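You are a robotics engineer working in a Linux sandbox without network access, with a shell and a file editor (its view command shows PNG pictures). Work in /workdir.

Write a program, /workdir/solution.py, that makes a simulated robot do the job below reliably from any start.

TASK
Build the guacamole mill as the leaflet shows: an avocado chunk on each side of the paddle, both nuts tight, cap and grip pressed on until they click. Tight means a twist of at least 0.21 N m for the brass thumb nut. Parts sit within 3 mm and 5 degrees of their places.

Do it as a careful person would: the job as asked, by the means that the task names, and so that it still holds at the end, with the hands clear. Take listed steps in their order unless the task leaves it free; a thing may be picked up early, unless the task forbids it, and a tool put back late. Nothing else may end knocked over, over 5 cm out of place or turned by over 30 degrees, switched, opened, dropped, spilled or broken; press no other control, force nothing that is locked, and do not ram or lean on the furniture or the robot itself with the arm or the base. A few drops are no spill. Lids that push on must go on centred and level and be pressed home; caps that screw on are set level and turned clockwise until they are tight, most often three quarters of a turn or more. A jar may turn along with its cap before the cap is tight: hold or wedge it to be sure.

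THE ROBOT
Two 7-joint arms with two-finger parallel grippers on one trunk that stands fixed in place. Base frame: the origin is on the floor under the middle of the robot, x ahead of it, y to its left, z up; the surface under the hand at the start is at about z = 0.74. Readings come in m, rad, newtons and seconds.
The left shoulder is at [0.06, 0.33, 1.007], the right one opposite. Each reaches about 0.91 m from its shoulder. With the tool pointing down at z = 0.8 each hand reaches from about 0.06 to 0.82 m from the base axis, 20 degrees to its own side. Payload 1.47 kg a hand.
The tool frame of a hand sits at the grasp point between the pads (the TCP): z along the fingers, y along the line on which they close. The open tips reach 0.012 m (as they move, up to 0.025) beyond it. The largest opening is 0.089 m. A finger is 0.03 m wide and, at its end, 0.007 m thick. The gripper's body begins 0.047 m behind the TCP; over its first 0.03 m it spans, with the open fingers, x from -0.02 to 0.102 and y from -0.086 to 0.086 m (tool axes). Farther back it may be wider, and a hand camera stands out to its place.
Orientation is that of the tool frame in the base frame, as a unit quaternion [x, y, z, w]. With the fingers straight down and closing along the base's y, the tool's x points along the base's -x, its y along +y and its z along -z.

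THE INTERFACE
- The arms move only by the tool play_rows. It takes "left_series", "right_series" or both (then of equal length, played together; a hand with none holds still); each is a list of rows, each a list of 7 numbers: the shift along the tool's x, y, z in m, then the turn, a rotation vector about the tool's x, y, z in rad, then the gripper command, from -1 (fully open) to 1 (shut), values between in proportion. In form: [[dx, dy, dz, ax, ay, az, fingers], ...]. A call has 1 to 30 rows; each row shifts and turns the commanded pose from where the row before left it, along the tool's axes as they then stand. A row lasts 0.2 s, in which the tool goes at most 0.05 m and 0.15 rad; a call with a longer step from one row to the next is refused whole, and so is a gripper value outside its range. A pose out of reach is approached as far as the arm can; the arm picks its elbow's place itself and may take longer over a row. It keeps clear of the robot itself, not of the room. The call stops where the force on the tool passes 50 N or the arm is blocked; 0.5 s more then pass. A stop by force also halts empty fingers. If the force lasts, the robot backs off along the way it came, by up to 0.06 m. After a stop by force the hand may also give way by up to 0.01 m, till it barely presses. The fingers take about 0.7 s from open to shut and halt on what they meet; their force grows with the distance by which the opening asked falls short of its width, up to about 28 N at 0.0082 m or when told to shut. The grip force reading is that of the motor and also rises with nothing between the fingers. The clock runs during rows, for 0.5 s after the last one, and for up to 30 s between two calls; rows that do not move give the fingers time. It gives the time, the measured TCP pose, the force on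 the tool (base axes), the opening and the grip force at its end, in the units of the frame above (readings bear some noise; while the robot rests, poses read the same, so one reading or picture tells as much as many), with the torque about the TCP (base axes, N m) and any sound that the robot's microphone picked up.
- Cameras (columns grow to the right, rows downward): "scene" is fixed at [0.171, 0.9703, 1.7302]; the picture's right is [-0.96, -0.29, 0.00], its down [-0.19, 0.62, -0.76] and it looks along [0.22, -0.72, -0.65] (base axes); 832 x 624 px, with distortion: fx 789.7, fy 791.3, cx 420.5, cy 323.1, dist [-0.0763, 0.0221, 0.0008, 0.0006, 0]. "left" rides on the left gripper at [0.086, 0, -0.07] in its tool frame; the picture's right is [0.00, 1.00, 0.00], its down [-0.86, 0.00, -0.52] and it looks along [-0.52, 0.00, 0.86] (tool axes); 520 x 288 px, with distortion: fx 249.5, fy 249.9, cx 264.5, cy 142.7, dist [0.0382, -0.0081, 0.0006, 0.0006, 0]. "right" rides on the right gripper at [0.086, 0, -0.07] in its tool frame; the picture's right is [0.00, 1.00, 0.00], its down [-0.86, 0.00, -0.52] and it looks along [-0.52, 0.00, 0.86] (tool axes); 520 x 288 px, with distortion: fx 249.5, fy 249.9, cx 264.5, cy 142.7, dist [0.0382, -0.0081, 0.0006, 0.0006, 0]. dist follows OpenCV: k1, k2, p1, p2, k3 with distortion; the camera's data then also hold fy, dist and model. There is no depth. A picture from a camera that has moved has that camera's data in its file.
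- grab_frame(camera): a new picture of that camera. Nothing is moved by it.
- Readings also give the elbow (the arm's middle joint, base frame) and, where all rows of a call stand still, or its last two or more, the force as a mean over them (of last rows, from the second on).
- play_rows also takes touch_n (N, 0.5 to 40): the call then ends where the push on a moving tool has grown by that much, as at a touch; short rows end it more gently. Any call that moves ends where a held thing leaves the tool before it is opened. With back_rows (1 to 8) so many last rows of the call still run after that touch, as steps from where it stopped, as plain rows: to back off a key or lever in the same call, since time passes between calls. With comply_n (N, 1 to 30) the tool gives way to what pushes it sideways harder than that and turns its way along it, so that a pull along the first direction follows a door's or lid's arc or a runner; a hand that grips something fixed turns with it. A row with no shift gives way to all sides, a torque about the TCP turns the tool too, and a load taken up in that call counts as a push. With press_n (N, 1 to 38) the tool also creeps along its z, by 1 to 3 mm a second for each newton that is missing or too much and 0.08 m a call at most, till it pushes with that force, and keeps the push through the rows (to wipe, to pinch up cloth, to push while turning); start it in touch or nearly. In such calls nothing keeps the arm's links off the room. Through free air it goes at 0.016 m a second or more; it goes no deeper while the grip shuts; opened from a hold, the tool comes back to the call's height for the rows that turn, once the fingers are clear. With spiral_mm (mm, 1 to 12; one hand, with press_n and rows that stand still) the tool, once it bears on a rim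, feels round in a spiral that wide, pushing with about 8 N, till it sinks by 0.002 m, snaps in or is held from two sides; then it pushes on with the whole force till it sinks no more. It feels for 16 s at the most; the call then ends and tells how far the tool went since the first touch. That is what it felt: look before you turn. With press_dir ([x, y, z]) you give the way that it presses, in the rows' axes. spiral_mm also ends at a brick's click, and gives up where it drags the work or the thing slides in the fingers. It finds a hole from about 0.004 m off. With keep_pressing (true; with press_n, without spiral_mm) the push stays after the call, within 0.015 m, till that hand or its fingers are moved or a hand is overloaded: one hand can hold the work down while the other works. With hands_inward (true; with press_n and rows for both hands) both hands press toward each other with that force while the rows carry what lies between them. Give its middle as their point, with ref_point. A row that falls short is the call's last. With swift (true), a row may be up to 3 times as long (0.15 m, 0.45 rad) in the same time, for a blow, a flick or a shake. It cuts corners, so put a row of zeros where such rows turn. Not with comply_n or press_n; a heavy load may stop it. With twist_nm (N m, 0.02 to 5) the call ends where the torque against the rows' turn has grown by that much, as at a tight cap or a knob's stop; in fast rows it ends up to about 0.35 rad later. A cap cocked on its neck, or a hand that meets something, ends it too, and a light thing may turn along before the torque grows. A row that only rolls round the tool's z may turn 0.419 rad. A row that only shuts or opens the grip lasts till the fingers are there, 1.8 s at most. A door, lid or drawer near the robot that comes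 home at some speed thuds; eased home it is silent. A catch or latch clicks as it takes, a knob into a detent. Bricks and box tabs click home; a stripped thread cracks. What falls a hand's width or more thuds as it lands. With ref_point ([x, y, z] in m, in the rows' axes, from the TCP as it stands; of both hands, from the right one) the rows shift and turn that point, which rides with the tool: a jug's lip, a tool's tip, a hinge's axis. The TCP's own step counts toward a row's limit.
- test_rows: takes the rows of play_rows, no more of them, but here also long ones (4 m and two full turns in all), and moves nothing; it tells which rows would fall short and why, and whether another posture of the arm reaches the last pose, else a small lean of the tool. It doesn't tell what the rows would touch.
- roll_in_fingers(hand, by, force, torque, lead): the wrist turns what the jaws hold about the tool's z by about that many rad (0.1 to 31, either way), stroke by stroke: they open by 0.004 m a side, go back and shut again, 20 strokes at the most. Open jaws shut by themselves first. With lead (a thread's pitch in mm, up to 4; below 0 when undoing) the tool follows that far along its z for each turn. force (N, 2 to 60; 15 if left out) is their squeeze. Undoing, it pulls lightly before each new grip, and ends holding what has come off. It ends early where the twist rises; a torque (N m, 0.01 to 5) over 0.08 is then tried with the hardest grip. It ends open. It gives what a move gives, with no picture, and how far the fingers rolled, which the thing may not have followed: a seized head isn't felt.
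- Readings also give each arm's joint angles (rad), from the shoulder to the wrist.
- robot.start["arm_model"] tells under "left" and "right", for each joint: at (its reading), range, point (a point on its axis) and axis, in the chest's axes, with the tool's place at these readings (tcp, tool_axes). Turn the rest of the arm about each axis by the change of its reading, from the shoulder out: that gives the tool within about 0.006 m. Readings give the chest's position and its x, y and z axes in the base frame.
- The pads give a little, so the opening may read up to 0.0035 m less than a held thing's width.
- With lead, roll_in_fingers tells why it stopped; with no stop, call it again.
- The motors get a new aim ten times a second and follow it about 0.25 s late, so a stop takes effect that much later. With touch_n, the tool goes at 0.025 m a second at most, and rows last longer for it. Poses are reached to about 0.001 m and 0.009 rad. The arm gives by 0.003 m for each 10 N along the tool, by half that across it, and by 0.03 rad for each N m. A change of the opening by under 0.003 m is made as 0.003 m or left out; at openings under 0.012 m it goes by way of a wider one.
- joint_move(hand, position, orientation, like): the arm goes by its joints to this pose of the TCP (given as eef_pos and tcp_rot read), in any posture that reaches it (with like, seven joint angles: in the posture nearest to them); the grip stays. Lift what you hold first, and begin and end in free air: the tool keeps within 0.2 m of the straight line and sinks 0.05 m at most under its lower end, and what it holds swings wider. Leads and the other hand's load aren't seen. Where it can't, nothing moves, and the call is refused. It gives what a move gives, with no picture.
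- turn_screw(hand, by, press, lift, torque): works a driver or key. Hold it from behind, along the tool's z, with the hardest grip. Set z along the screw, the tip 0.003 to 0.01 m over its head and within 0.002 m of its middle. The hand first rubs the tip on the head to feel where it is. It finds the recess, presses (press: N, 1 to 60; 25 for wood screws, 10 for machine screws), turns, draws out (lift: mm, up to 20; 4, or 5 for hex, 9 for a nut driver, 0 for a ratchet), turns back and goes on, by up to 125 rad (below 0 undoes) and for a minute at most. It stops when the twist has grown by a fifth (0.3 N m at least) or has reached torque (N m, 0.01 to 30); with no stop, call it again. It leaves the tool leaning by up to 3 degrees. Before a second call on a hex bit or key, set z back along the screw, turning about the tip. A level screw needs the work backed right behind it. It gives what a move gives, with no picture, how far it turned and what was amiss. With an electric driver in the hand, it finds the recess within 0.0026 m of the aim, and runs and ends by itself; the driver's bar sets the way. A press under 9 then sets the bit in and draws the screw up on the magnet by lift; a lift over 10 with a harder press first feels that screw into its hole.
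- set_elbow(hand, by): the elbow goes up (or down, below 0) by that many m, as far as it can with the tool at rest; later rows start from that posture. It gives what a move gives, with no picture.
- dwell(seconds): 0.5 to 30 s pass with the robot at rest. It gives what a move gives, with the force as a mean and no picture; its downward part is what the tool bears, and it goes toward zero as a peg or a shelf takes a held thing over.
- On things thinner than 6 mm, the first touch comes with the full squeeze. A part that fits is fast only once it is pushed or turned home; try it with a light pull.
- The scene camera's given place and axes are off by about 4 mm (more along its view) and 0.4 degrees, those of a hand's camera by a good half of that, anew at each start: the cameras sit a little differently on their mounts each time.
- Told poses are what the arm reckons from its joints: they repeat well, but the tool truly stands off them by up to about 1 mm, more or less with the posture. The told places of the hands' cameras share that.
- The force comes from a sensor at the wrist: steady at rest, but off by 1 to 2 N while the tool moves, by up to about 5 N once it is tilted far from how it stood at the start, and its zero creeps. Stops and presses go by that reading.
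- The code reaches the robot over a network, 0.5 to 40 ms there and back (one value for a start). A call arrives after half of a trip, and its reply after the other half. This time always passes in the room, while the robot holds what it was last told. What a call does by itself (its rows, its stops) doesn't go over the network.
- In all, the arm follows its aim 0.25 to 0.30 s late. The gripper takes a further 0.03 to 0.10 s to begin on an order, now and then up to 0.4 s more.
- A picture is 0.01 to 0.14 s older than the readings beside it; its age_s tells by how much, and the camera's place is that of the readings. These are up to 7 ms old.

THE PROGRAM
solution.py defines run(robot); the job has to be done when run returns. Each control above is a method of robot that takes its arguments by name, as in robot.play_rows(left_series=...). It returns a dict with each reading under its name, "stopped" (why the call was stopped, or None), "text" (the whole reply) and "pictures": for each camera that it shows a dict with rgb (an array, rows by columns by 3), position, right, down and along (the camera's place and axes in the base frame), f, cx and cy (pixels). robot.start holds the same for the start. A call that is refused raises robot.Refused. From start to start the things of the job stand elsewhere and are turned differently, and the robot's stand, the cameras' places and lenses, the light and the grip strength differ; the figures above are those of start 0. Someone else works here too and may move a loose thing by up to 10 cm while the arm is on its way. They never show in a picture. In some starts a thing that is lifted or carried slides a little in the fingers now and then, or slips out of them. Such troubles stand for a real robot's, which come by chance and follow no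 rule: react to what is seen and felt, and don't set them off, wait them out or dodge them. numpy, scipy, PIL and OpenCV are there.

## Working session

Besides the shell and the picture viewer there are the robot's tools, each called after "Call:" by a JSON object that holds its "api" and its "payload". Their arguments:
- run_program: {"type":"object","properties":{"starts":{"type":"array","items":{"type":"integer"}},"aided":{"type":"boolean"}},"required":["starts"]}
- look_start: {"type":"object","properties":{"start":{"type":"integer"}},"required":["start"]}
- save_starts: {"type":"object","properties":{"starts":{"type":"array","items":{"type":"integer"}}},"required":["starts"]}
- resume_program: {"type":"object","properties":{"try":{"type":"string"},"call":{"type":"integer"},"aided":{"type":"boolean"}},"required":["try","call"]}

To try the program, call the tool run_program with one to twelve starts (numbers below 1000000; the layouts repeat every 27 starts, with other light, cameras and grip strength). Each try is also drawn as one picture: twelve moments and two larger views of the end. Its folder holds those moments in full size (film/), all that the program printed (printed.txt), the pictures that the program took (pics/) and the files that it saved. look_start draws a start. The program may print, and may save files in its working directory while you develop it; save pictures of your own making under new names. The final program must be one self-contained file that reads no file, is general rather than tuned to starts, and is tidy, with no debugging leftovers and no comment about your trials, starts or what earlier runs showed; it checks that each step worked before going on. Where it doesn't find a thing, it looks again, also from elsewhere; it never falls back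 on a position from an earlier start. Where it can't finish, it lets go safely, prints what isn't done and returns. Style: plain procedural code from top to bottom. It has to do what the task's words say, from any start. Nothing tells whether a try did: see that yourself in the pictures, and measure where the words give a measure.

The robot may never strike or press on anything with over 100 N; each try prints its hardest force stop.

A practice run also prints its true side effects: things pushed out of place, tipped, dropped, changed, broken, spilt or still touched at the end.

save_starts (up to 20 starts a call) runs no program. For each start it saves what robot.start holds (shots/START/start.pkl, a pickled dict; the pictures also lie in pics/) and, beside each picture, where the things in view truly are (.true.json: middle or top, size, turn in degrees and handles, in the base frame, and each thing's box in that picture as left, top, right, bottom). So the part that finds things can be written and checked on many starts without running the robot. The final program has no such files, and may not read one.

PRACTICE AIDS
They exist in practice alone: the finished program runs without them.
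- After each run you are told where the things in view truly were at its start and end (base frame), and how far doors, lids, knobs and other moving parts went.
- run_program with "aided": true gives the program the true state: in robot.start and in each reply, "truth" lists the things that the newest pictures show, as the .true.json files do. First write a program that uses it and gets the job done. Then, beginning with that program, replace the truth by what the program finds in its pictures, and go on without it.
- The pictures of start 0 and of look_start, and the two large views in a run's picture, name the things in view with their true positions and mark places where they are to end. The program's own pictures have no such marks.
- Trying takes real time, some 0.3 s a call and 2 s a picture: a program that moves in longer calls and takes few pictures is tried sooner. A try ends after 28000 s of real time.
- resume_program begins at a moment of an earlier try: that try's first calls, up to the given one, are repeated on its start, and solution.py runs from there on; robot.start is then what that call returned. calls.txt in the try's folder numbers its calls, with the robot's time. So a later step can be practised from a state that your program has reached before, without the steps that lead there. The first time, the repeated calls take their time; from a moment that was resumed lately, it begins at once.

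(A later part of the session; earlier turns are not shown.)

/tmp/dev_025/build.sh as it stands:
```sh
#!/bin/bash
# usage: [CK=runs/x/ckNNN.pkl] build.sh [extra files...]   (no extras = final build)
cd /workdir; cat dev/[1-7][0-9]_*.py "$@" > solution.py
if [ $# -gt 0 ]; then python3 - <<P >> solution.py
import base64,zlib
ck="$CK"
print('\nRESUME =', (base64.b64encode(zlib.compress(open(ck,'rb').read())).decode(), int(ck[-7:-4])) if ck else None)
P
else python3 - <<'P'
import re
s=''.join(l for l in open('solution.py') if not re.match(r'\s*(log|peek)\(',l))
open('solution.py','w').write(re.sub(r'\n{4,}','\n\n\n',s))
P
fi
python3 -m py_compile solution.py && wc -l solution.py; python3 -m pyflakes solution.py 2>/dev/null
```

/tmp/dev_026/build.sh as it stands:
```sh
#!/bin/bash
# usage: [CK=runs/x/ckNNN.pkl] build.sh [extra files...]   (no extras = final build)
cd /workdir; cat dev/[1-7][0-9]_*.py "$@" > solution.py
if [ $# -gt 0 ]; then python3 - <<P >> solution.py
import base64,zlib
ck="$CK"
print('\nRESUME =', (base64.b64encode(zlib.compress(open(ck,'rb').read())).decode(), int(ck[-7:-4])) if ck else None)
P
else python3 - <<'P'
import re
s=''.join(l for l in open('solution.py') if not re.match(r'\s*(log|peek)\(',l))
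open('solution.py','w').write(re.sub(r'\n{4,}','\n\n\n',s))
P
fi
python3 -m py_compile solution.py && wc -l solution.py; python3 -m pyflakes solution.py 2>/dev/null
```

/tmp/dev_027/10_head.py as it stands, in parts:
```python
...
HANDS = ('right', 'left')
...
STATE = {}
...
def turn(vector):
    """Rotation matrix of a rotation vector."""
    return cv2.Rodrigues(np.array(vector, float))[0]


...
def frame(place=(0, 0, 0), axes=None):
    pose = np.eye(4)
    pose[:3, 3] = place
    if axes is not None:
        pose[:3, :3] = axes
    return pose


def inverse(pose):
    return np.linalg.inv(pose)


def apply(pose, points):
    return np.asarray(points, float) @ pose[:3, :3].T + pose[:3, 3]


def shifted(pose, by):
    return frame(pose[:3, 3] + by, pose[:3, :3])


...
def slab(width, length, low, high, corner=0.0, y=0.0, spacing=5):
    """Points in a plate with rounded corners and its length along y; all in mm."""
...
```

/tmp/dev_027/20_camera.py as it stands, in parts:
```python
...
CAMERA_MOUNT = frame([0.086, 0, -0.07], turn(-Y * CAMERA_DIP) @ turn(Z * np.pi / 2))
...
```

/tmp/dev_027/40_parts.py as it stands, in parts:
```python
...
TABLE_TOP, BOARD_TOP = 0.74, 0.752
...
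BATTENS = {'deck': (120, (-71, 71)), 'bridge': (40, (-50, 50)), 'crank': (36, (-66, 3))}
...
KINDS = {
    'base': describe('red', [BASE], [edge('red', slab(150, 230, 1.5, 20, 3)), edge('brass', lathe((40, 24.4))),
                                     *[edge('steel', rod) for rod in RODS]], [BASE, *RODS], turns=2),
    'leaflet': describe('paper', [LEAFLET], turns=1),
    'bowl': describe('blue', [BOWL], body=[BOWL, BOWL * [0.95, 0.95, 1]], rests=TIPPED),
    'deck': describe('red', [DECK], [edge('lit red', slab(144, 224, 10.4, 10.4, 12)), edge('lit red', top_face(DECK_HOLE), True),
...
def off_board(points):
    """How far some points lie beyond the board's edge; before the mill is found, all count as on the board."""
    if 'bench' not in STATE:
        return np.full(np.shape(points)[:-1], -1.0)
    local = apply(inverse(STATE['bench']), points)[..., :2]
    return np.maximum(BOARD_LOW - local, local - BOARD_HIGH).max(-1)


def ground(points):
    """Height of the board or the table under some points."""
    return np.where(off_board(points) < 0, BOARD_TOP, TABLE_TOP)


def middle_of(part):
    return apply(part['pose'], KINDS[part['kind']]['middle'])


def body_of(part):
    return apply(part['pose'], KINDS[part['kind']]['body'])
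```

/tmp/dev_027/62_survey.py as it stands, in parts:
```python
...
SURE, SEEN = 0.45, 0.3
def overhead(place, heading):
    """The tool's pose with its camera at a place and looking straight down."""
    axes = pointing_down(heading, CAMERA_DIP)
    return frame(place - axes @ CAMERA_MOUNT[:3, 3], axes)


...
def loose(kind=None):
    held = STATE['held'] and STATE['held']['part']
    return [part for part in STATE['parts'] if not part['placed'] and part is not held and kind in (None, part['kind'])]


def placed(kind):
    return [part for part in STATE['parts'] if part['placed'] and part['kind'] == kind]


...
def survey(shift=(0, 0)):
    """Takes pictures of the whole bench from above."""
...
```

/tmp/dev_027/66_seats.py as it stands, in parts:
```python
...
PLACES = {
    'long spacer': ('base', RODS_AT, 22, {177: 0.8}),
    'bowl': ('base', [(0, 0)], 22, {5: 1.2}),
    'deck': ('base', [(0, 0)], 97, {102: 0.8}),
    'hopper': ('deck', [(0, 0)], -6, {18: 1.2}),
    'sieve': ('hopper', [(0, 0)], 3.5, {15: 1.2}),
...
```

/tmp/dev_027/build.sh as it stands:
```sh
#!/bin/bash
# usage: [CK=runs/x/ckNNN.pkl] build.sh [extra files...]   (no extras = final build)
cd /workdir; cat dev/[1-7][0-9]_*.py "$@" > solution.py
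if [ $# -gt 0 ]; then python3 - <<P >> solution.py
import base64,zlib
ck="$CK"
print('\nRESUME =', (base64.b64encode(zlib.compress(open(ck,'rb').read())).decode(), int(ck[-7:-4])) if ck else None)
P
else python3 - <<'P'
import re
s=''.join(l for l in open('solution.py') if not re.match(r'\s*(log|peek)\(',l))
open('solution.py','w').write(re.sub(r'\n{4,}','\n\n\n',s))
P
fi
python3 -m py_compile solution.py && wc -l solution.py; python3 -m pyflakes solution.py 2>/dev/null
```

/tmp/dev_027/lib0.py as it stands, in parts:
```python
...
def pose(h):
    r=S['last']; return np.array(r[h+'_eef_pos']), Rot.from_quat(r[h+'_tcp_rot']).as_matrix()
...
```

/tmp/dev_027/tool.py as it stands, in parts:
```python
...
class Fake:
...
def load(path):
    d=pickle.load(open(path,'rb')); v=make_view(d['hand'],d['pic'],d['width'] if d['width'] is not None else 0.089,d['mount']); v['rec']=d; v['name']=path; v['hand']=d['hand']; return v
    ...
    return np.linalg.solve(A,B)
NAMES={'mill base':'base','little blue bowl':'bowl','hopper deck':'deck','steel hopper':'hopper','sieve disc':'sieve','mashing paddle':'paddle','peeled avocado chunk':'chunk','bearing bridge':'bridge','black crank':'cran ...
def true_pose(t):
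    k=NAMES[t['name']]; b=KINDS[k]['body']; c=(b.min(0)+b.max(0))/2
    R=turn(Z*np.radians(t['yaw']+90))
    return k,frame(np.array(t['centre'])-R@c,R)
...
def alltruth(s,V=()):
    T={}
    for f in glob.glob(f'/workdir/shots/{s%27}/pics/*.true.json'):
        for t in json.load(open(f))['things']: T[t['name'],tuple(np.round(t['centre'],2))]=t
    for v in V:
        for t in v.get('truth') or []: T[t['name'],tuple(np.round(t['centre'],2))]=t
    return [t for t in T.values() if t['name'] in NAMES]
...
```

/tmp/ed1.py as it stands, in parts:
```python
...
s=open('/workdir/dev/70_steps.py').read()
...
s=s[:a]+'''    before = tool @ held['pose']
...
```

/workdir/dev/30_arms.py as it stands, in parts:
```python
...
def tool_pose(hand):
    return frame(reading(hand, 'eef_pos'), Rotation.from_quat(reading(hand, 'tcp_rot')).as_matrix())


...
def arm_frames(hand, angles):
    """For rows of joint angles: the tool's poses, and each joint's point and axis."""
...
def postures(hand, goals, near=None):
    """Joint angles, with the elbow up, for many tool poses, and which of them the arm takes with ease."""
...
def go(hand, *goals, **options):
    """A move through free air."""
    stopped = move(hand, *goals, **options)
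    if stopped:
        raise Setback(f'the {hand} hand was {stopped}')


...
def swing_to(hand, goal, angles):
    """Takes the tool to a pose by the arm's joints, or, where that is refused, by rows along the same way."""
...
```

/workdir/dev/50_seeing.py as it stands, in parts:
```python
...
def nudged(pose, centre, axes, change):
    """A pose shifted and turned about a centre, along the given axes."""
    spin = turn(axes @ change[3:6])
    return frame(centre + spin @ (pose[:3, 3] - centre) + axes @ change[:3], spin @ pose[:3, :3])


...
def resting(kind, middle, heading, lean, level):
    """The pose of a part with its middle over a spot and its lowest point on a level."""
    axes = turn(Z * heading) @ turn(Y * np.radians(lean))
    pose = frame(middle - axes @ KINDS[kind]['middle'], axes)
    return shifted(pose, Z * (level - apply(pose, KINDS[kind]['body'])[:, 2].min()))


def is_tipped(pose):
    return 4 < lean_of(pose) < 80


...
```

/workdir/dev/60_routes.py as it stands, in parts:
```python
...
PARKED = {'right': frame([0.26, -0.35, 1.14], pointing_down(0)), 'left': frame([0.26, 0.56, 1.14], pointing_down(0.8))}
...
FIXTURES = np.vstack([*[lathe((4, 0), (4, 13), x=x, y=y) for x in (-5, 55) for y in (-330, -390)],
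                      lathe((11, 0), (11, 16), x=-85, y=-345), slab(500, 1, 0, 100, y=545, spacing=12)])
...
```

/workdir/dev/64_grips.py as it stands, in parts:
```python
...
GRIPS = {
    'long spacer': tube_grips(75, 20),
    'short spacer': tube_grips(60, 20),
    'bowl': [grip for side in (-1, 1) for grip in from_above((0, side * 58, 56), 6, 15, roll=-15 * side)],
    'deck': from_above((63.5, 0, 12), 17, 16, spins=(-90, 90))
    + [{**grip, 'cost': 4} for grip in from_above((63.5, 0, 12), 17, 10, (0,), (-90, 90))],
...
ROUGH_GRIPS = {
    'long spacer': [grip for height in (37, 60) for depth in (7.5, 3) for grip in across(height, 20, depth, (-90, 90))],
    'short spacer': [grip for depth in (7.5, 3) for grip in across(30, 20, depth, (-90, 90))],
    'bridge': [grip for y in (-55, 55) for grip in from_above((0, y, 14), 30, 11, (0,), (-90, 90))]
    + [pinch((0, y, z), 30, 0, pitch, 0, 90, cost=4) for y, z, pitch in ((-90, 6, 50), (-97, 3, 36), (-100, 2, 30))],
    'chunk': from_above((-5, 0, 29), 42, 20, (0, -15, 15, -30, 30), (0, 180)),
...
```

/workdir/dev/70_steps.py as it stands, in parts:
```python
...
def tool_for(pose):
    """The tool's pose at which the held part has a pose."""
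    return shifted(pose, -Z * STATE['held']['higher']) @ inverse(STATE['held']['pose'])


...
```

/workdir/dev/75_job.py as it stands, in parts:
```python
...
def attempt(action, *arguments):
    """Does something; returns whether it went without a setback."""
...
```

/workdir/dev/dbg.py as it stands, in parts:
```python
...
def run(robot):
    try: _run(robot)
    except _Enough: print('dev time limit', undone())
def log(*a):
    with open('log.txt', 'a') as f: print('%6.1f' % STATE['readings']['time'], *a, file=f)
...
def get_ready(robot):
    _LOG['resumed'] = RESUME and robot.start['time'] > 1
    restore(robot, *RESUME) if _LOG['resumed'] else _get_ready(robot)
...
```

```bash
cd /workdir; cat > dev/dry.py <<'E'
# kinematic dry run of the whole job with perfect sight:  dry.py layout[:seed[:shove]] ...
exec(open('/workdir/dev/tool.py').read())
import time,copy,traceback
COSTS=[(g,g['cost']) for G in (GRIPS,ROUGH_GRIPS) for L in G.values() for g in L]
OUT=[]; RNG=np.random.default_rng(0); OPT={}
def scene(s):
    P=[]; T=alltruth(s)
    STATE['bench']=[true_pose(t)[1] for t in T if t['name']=='mill base'][0]; STATE['bench'][2,3]=BOARD_TOP
    if STATE['bench'][0,0]<0: STATE['bench']=STATE['bench']@frame(axes=turn(Z*np.pi))
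    for t in T:
        k,p=true_pose(t)
        if k=='leaflet' or any(q['kind']==k and np.linalg.norm(middle_of(q)[:2]-t['centre'][:2])<0.008 for q in P): continue
        if k=='base': p=STATE['bench'].copy()
        elif 80<t['tilt']<100: p=resting(k,np.array(t['centre']),np.radians(t['yaw']+180*RNG.integers(2)),90,float(ground(np.array(t['centre']))))
        elif t['tilt']>1:
            C=[resting(k,np.array(t['centre']),h,t['tilt'],TABLE_TOP) for h in np.arange(24)*np.pi/12]
            p=min(C,key=lambda c:-off_board(apply(c,KINDS[k]['middle']+Z*0.05)))
        else: p[2,3]=min([0.752,0.761,0.74],key=lambda z:abs(z-p[2,3]))
        if k!='base' and OPT['seed']: p=shifted(p,[*RNG.normal(0,0.0005,2),0])
        P.append({'kind':k,'pose':p,'placed':k=='base','score':1})
    STATE['parts']=P
    for p in P:
        length, spots = BATTENS.get(p['kind'], (0, ()))
        STATE['battens'] += [apply(shifted(p['pose'], Z * (BOARD_TOP - p['pose'][2, 3])), slab(length, 12, 0, 9, y=y, spacing=3)) for y in spots]
    P.append({'kind':'leaflet','pose':STATE['bench']@frame([0.17,0.02,-0.012]),'placed':True,'score':1})
    for k in PLACES:
        while sum(p['kind']==k for p in P)<KINDS[k]['count']:
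            OUT.append('(no %s)'%k); q={'kind':k,'pose':resting(k,apply(STATE['bench'],[-0.15,-0.25,0]),0,0,BOARD_TOP),'placed':False,'score':1}; P.append(q); shove(q,0.05,0.3)
def shove(part,lo=0.05,hi=0.1):
    group=[p for p in STATE['parts'] if p['placed'] and p['kind']!='leaflet'] if part['placed'] else [part]
    tree=cKDTree(np.vstack([apply(STATE['bench'],FIXTURES),*STATE['battens']*(part['kind'] not in BATTENS),*[body_of(p) for p in STATE['parts'] if not any(p is g for g in group)]]))
    for _ in range(200):
        a=RNG.uniform(0,7); c=middle_of(part); new=nudged(part['pose'],c,np.eye(3),[*(RNG.uniform(lo,hi)*np.array([np.cos(a),np.sin(a)])),0,0,0,RNG.uniform(-.4,.4)])
        ch=new@inverse(part['pose']); pts=np.vstack([apply(ch,body_of(g)) for g in group])
        if tree.query(pts)[0].min()>0.008 and off_board(apply(new,KINDS[part['kind']]['middle']))<-0.03:
            for g in group: g['pose']=ch@g['pose']
            if part['kind'] in BATTENS and not part['placed']: part['pose'][2,3]=BOARD_TOP+0.009
            OUT.append('[shove %s %s]'%(part['kind'],(1000*(new-inverse(ch)@new)[:2,3]).astype(int))); return
class Dry(Fake):
    def __init__(s,n):
        Fake.__init__(s,n); s.q={h:np.array(s.start[h+'_joint angles']) for h in HANDS}; s.w={h:0.089 for h in HANDS}
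        s.pose={h:frame(s.start[h+'_eef_pos'],Rotation.from_quat(s.start[h+'_tcp_rot']).as_matrix()) for h in HANDS}
    def to(s,h,pose,near):
        q,_=postures(h,[pose],np.array(near)); miss=np.linalg.norm(arm_frames(h,q)[0][0,:3,3]-pose[:3,3])
        if miss>0.003: OUT.append('(miss %.3f)'%miss)
        s.q[h],s.pose[h]=q[0],pose
        return {'stopped':None,h+'_eef_pos':pose[:3,3],h+'_tcp_rot':Rotation.from_matrix(pose[:3,:3]).as_quat(),h+'_joint angles':q[0],h+'_width':s.w[h],h+'_gripper_force':20}
    def play_rows(s,left_series=None,right_series=None,**o):
        h='left' if left_series else 'right'; pose=s.pose[h]
        for r in left_series or right_series: pose=pose@frame(r[:3],turn(r[3:6]))
        s.w[h]=max((1-r[6])/2*0.089,STATE['plan']['grip']['width'] if STATE['plan'] and STATE['plan']['hand']==h else 0)
        return s.to(h,pose,s.q[h])
    def joint_move(s,hand,position,orientation,like): return s.to(hand,frame(position,Rotation.from_quat(orientation).as_matrix()),like)
def calibrate(*a): return CAMERA_MOUNT
def look(hand): return {'hand':hand,'tool':tool_pose(hand)}
def notice(*a,**k): pass
def sharpest_rest(kind,spot,views): return min(loose(kind),key=lambda p:np.linalg.norm(middle_of(p)-spot))['pose']
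def right_way_round(part,views): return part['pose']
def fit(kind,pose,*a,**k): return pose,1.0
def settle(kind,pose,*a,**k): return pose,1-min(abs(p['pose'][2,3]-pose[2,3]) for p in loose(kind))
def check_hold(**k): return 1.0
def measure(part,view): part['seen by']=view['hand']; return 1.0
def lower_into(seat): go(STATE['held']['hand'],tool_for(seat['pose'])); OUT[-1]+='@%d'%(seat['short']*1000) if seat['short'] else ''
def slide_down(seat,*a): go(STATE['held']['hand'],tool_for(seat['pose']))
def fasten(seat): STATE['held']['part']['fast']=STATE['held']['part']['kind'] in ('nut','cap')
def clicked(): return True
def seen_at(kind,spot,views): return min(loose(kind),key=lambda p:np.linalg.norm(middle_of(p)-spot))
def take_stock():
    scene(OPT['s'])
    swing_to('left', PARKED['left'], postures('left', [PARKED['left']])[0][0]); g=overhead([0.5,-0.08,1.22],np.pi/2); swing_to('right',g,postures('right',[g])[0][0]); survey()
_take=take
def take(part,plan,views=()):
    OUT.append('%s%s:%s%.1f'%('' if 'place' in plan['seats'][0] else '>',part['kind'][:3],plan['hand'][0],plan['cost'])); _take(part,plan,views)
def checkpoint(kind):
    OPT['n']+=1
    d={k:v for k,v in STATE.items() if k!='robot'}; d['readings']={k:v for k,v in STATE['readings'].items() if k not in ('pictures','truth','text')}; d['start']={}
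    if OPT['n'] in OPT['shoves']:
        L=[p for p in loose(kind) if p['kind']!='paddle' and not is_tipped(p['pose']) and off_board(middle_of(p))<0]; shove(L[0] if L and RNG.random()<0.6 else placed('base')[0])
    OPT['ck']=pickle.dumps(d)
def print(*a,**k):
    t=' '.join(map(str,a))
    if t.startswith('Setback'):
        tb=[f.name for f in traceback.extract_tb(sys.exc_info()[2])][1:]; os.makedirs(f"/workdir/runs/dry{OPT['seed']}_start{OPT['s']}",exist_ok=True)
        open(f"/workdir/runs/dry{OPT['seed']}_start{OPT['s']}/ck{OPT['n']:03d}.pkl",'wb').write(OPT.get('ck',b'')); t='\n   !!%d %s %s\n  '%(OPT['n'],t[9:],'/'.join(tb))
        OPT['sb']+=1
        if OPT['sb']>3: OUT.append(t); raise KeyboardInterrupt
    OUT.append(t)
def dry(s,seed=0,shoves=0):
    global RNG
    RNG=np.random.default_rng(s+100*seed); OUT.clear(); STATE.clear(); STATE['wood']={}; OPT.update(s=s,seed=seed,n=0,sb=0,shoves=set(RNG.integers(1,30,shoves)))
    for g,c in COSTS: g['cost']=c
    t0=time.time()
    try: run(Dry(s))
    except KeyboardInterrupt: OUT.append('GIVEN UP')
    except Exception: OUT.append(traceback.format_exc())
    sys.stdout.write('%d:%d %.0fs %s\n'%(s,seed,time.time()-t0,' '.join(OUT))); sys.stdout.flush()
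if __name__=='__main__':
    for a in sys.argv[1:]: dry(*map(int,a.split(':')))
E
export OMP_NUM_THREADS=1 OPENBLAS_NUM_THREADS=1; (timeout 400 python3 dev/dry.py 18 > /tmp/d1.txt 2>&1 & timeout 400 python3 dev/dry.py 5 > /tmp/d2.txt 2>&1; wait); cat /tmp/d1.txt /tmp/d2.txt
```

```text
18:0 79s (no cap) [shove cap [96 11]] (no grip) [shove grip [161 108]] >lon:r8.8 lon:r1.3@60 >lon:r8.6 lon:r2.8@60 bow:r0.9 
   !!9 there is no way to move the bridge aside. advance/set_aside
   
   !!10 there is no way to move the bridge aside. advance/set_aside
   
   !!11 there is no way to move the bridge aside. advance/set_aside
   
   !!12 there is no way to move the bridge aside. advance/set_aside
   GIVEN UP
5:0 89s (no cap) [shove cap [137 -54]] (no grip) [shove grip [  1 -65]] lon:r1.3@60 lon:r1.3@60 bow:r1.0 >bri:r2.6 dec:l1.2 hop:l0.8 sie:l2.6 pad:r0.5 chu:r5.7@9 chu:r6.2@9 sho:r1.0@60 sho:r2.4@60 bri:r1.0 nut:r2.3 >nut:r4.3 nut:r2.1 cra:r1.1 cap:r2.5 gri:r0.7 The mill is built.
```

Call:
{"api": "save_starts", "payload": {"starts": [55,60,61,62,56,58,63,64,67,69,70,71,73,74,75,76,77,78,79]}}

```text
shots/55: start.pkl, pics/000_scene.true.json, pics/000_right.true.json, pics/000_left.true.json
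shots/60: start.pkl, pics/000_scene.true.json, pics/000_right.true.json, pics/000_left.true.json
shots/61: start.pkl, pics/000_scene.true.json, pics/000_right.true.json, pics/000_left.true.json
shots/62: start.pkl, pics/000_scene.true.json, pics/000_right.true.json, pics/000_left.true.json
shots/56: start.pkl, pics/000_scene.true.json, pics/000_right.true.json, pics/000_left.true.json
shots/58: start.pkl, pics/000_scene.true.json, pics/000_right.true.json, pics/000_left.true.json
shots/63: start.pkl, pics/000_scene.true.json, pics/000_right.true.json, pics/000_left.true.json
shots/64: start.pkl, pics/000_scene.true.json, pics/000_right.true.json, pics/000_left.true.json
shots/67: start.pkl, pics/000_scene.true.json, pics/000_right.true.json, pics/000_left.true.json
shots/69: start.pkl, pics/000_scene.true.json, pics/000_right.true.json, pics/000_left.true.json
shots/70: start.pkl, pics/000_scene.true.json, pics/000_right.true.json, pics/000_left.true.json
shots/71: start.pkl, pics/000_scene.true.json, pics/000_right.true.json, pics/000_left.true.json
shots/73: start.pkl, pics/000_scene.true.json, pics/000_right.true.json, pics/000_left.true.json
shots/74: start.pkl, pics/000_scene.true.json, pics/000_right.true.json, pics/000_left.true.json
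shots/75: start.pkl, pics/000_scene.true.json, pics/000_right.true.json, pics/000_left.true.json
shots/76: start.pkl, pics/000_scene.true.json, pics/000_right.true.json, pics/000_left.true.json
shots/77: start.pkl, pics/000_scene.true.json, pics/000_right.true.json, pics/000_left.true.json
shots/78: start.pkl, pics/000_scene.true.json, pics/000_right.true.json, pics/000_left.true.json
shots/79: start.pkl, pics/000_scene.true.json, pics/000_right.true.json, pics/000_left.true.json
```

```bash
cd /workdir; cat > /tmp/o3.py <<'E'
exec(open('/workdir/dev/tool.py').read())
import collections
A={}
for L in range(27):
    T=[]
    src=[json.load(open(f))['things'] for d in glob.glob('shots/*') if int(d[6:])%27==L for f in glob.glob(d+'/pics/*.true.json')]
    for d in glob.glob('runs/0[12]*_start*'):
        if int(d.split('start')[1])%27==L and int(d[5:8]) in (11,23,24,25,26,27):
            for f in sorted(glob.glob(d+'/v*.pkl'))[:6]:
                r=pickle.load(open(f,'rb'))
                if r.get('tag') is None and r.get('truth'): src.append(r['truth'])
    for things in src:
        for t in things:
            if t['name'] in NAMES and not any(u['name']==t['name'] and np.linalg.norm(np.subtract(u['centre'],t['centre']))<0.012 for u in T): T.append(t)
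    c=collections.Counter(NAMES[t['name']] for t in T)
    print(L,{k:c[k]-KINDS[k]['count'] for k in PLACES if c[k]!=KINDS[k]['count']},[(NAMES[t['name']],t['tilt']) for t in T if t['tilt']>1 and t['name'] not in('mill leaflet','green crank grip')])
    A[L]=T
pickle.dump(A,open('/workdir/dev/layouts.pkl','wb'))
for L in range(27):
    b=[t for t in A[L] if t['name']=='mill base'][0]
    print(L,[(NAMES[t['name']],(1000*(np.array(t['centre'])-b['centre'])[:2]).astype(int).tolist()) for t in A[L] if NAMES[t['name']] in('cap','grip')])
E
python3 /tmp/o3.py
```

```text
0 {} [('long spacer', 90), ('short spacer', 90), ('nut', 50)]
1 {'grip': -1} [('nut', 52)]
2 {'cap': -1, 'grip': -1} [('short spacer', 90), ('long spacer', 90)]
3 {} [('bowl', 13), ('long spacer', 90), ('short spacer', 90)]
4 {'grip': -1} [('long spacer', 85), ('short spacer', 90)]
5 {'cap': -1, 'grip': -1} [('nut', 30)]
6 {'cap': -1, 'grip': -1} []
7 {'cap': -1, 'grip': -1} [('nut', 25)]
8 {'cap': -1, 'grip': -1} [('short spacer', 90)]
9 {'cap': -1, 'grip': -1} []
10 {'cap': -1, 'grip': -1} []
11 {'grip': -1} [('hopper', 10), ('nut', 65)]
12 {} [('short spacer', 90), ('hopper', 10)]
13 {'cap': -1, 'grip': -1} [('nut', 53)]
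14 {'grip': -1} [('long spacer', 90), ('nut', 90)]
15 {'cap': -1, 'grip': -1} [('short spacer', 90)]
16 {} [('short spacer', 90), ('nut', 50)]
17 {'cap': -1, 'grip': -1} [('short spacer', 90), ('nut', 52)]
18 {} [('long spacer', 90), ('short spacer', 90), ('long spacer', 90)]
19 {'cap': -1, 'grip': -1} []
20 {'cap': -1, 'grip': -1} [('short spacer', 90), ('short spacer', 90), ('nut', 51)]
21 {'cap': -1, 'grip': -1} []
22 {'cap': -1, 'grip': -1} [('short spacer', 90), ('long spacer', 90)]
23 {'cap': -1, 'grip': -1} []
24 {'cap': -1, 'grip': -1} []
25 {'cap': -1, 'grip': -1} [('short spacer', 90)]
26 {} [('nut', 90)]
0 [('cap', [-219, 20]), ('grip', [-180, -50])]
1 [('cap', [-220, 8])]
2 []
3 [('cap', [-217, -15]), ('grip', [-157, -103])]
4 [('cap', [-169, -135])]
5 []
6 []
7 []
8 []
9 []
10 []
11 [('cap', [-219, -27])]
12 [('cap', [-57, 141]), ('grip', [-174, -139])]
13 []
14 [('cap', [-187, 3])]
15 []
16 [('cap', [-188, -142]), ('grip', [-71, -147])]
17 []
18 [('cap', [-165, -125]), ('grip', [-210, -79])]
19 []
20 []
21 []
22 []
23 []
24 []
25 []
26 [('cap', [-215, -155]), ('grip', [-159, -143])]
```

```bash
cd /workdir; cat > dev/x_survey.py <<'E'


def run(robot):
    get_ready(robot)
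    take_stock()
    for part in list(loose()):
        if part['kind'] in ('nut', 'cap', 'grip'):
            attempt(close_look, part)
    log(checkpoint('surveyed'))
    print({k: sum(p['kind'] == k for p in STATE['parts']) - KINDS[k]['count'] for k in PLACES if sum(p['kind'] == k and p['score'] > SURE for p in STATE['parts']) != KINDS[k]['count']})
E
dev/build.sh dev/dbg.py dev/x_survey.py
```

```text
2117 solution.py
```

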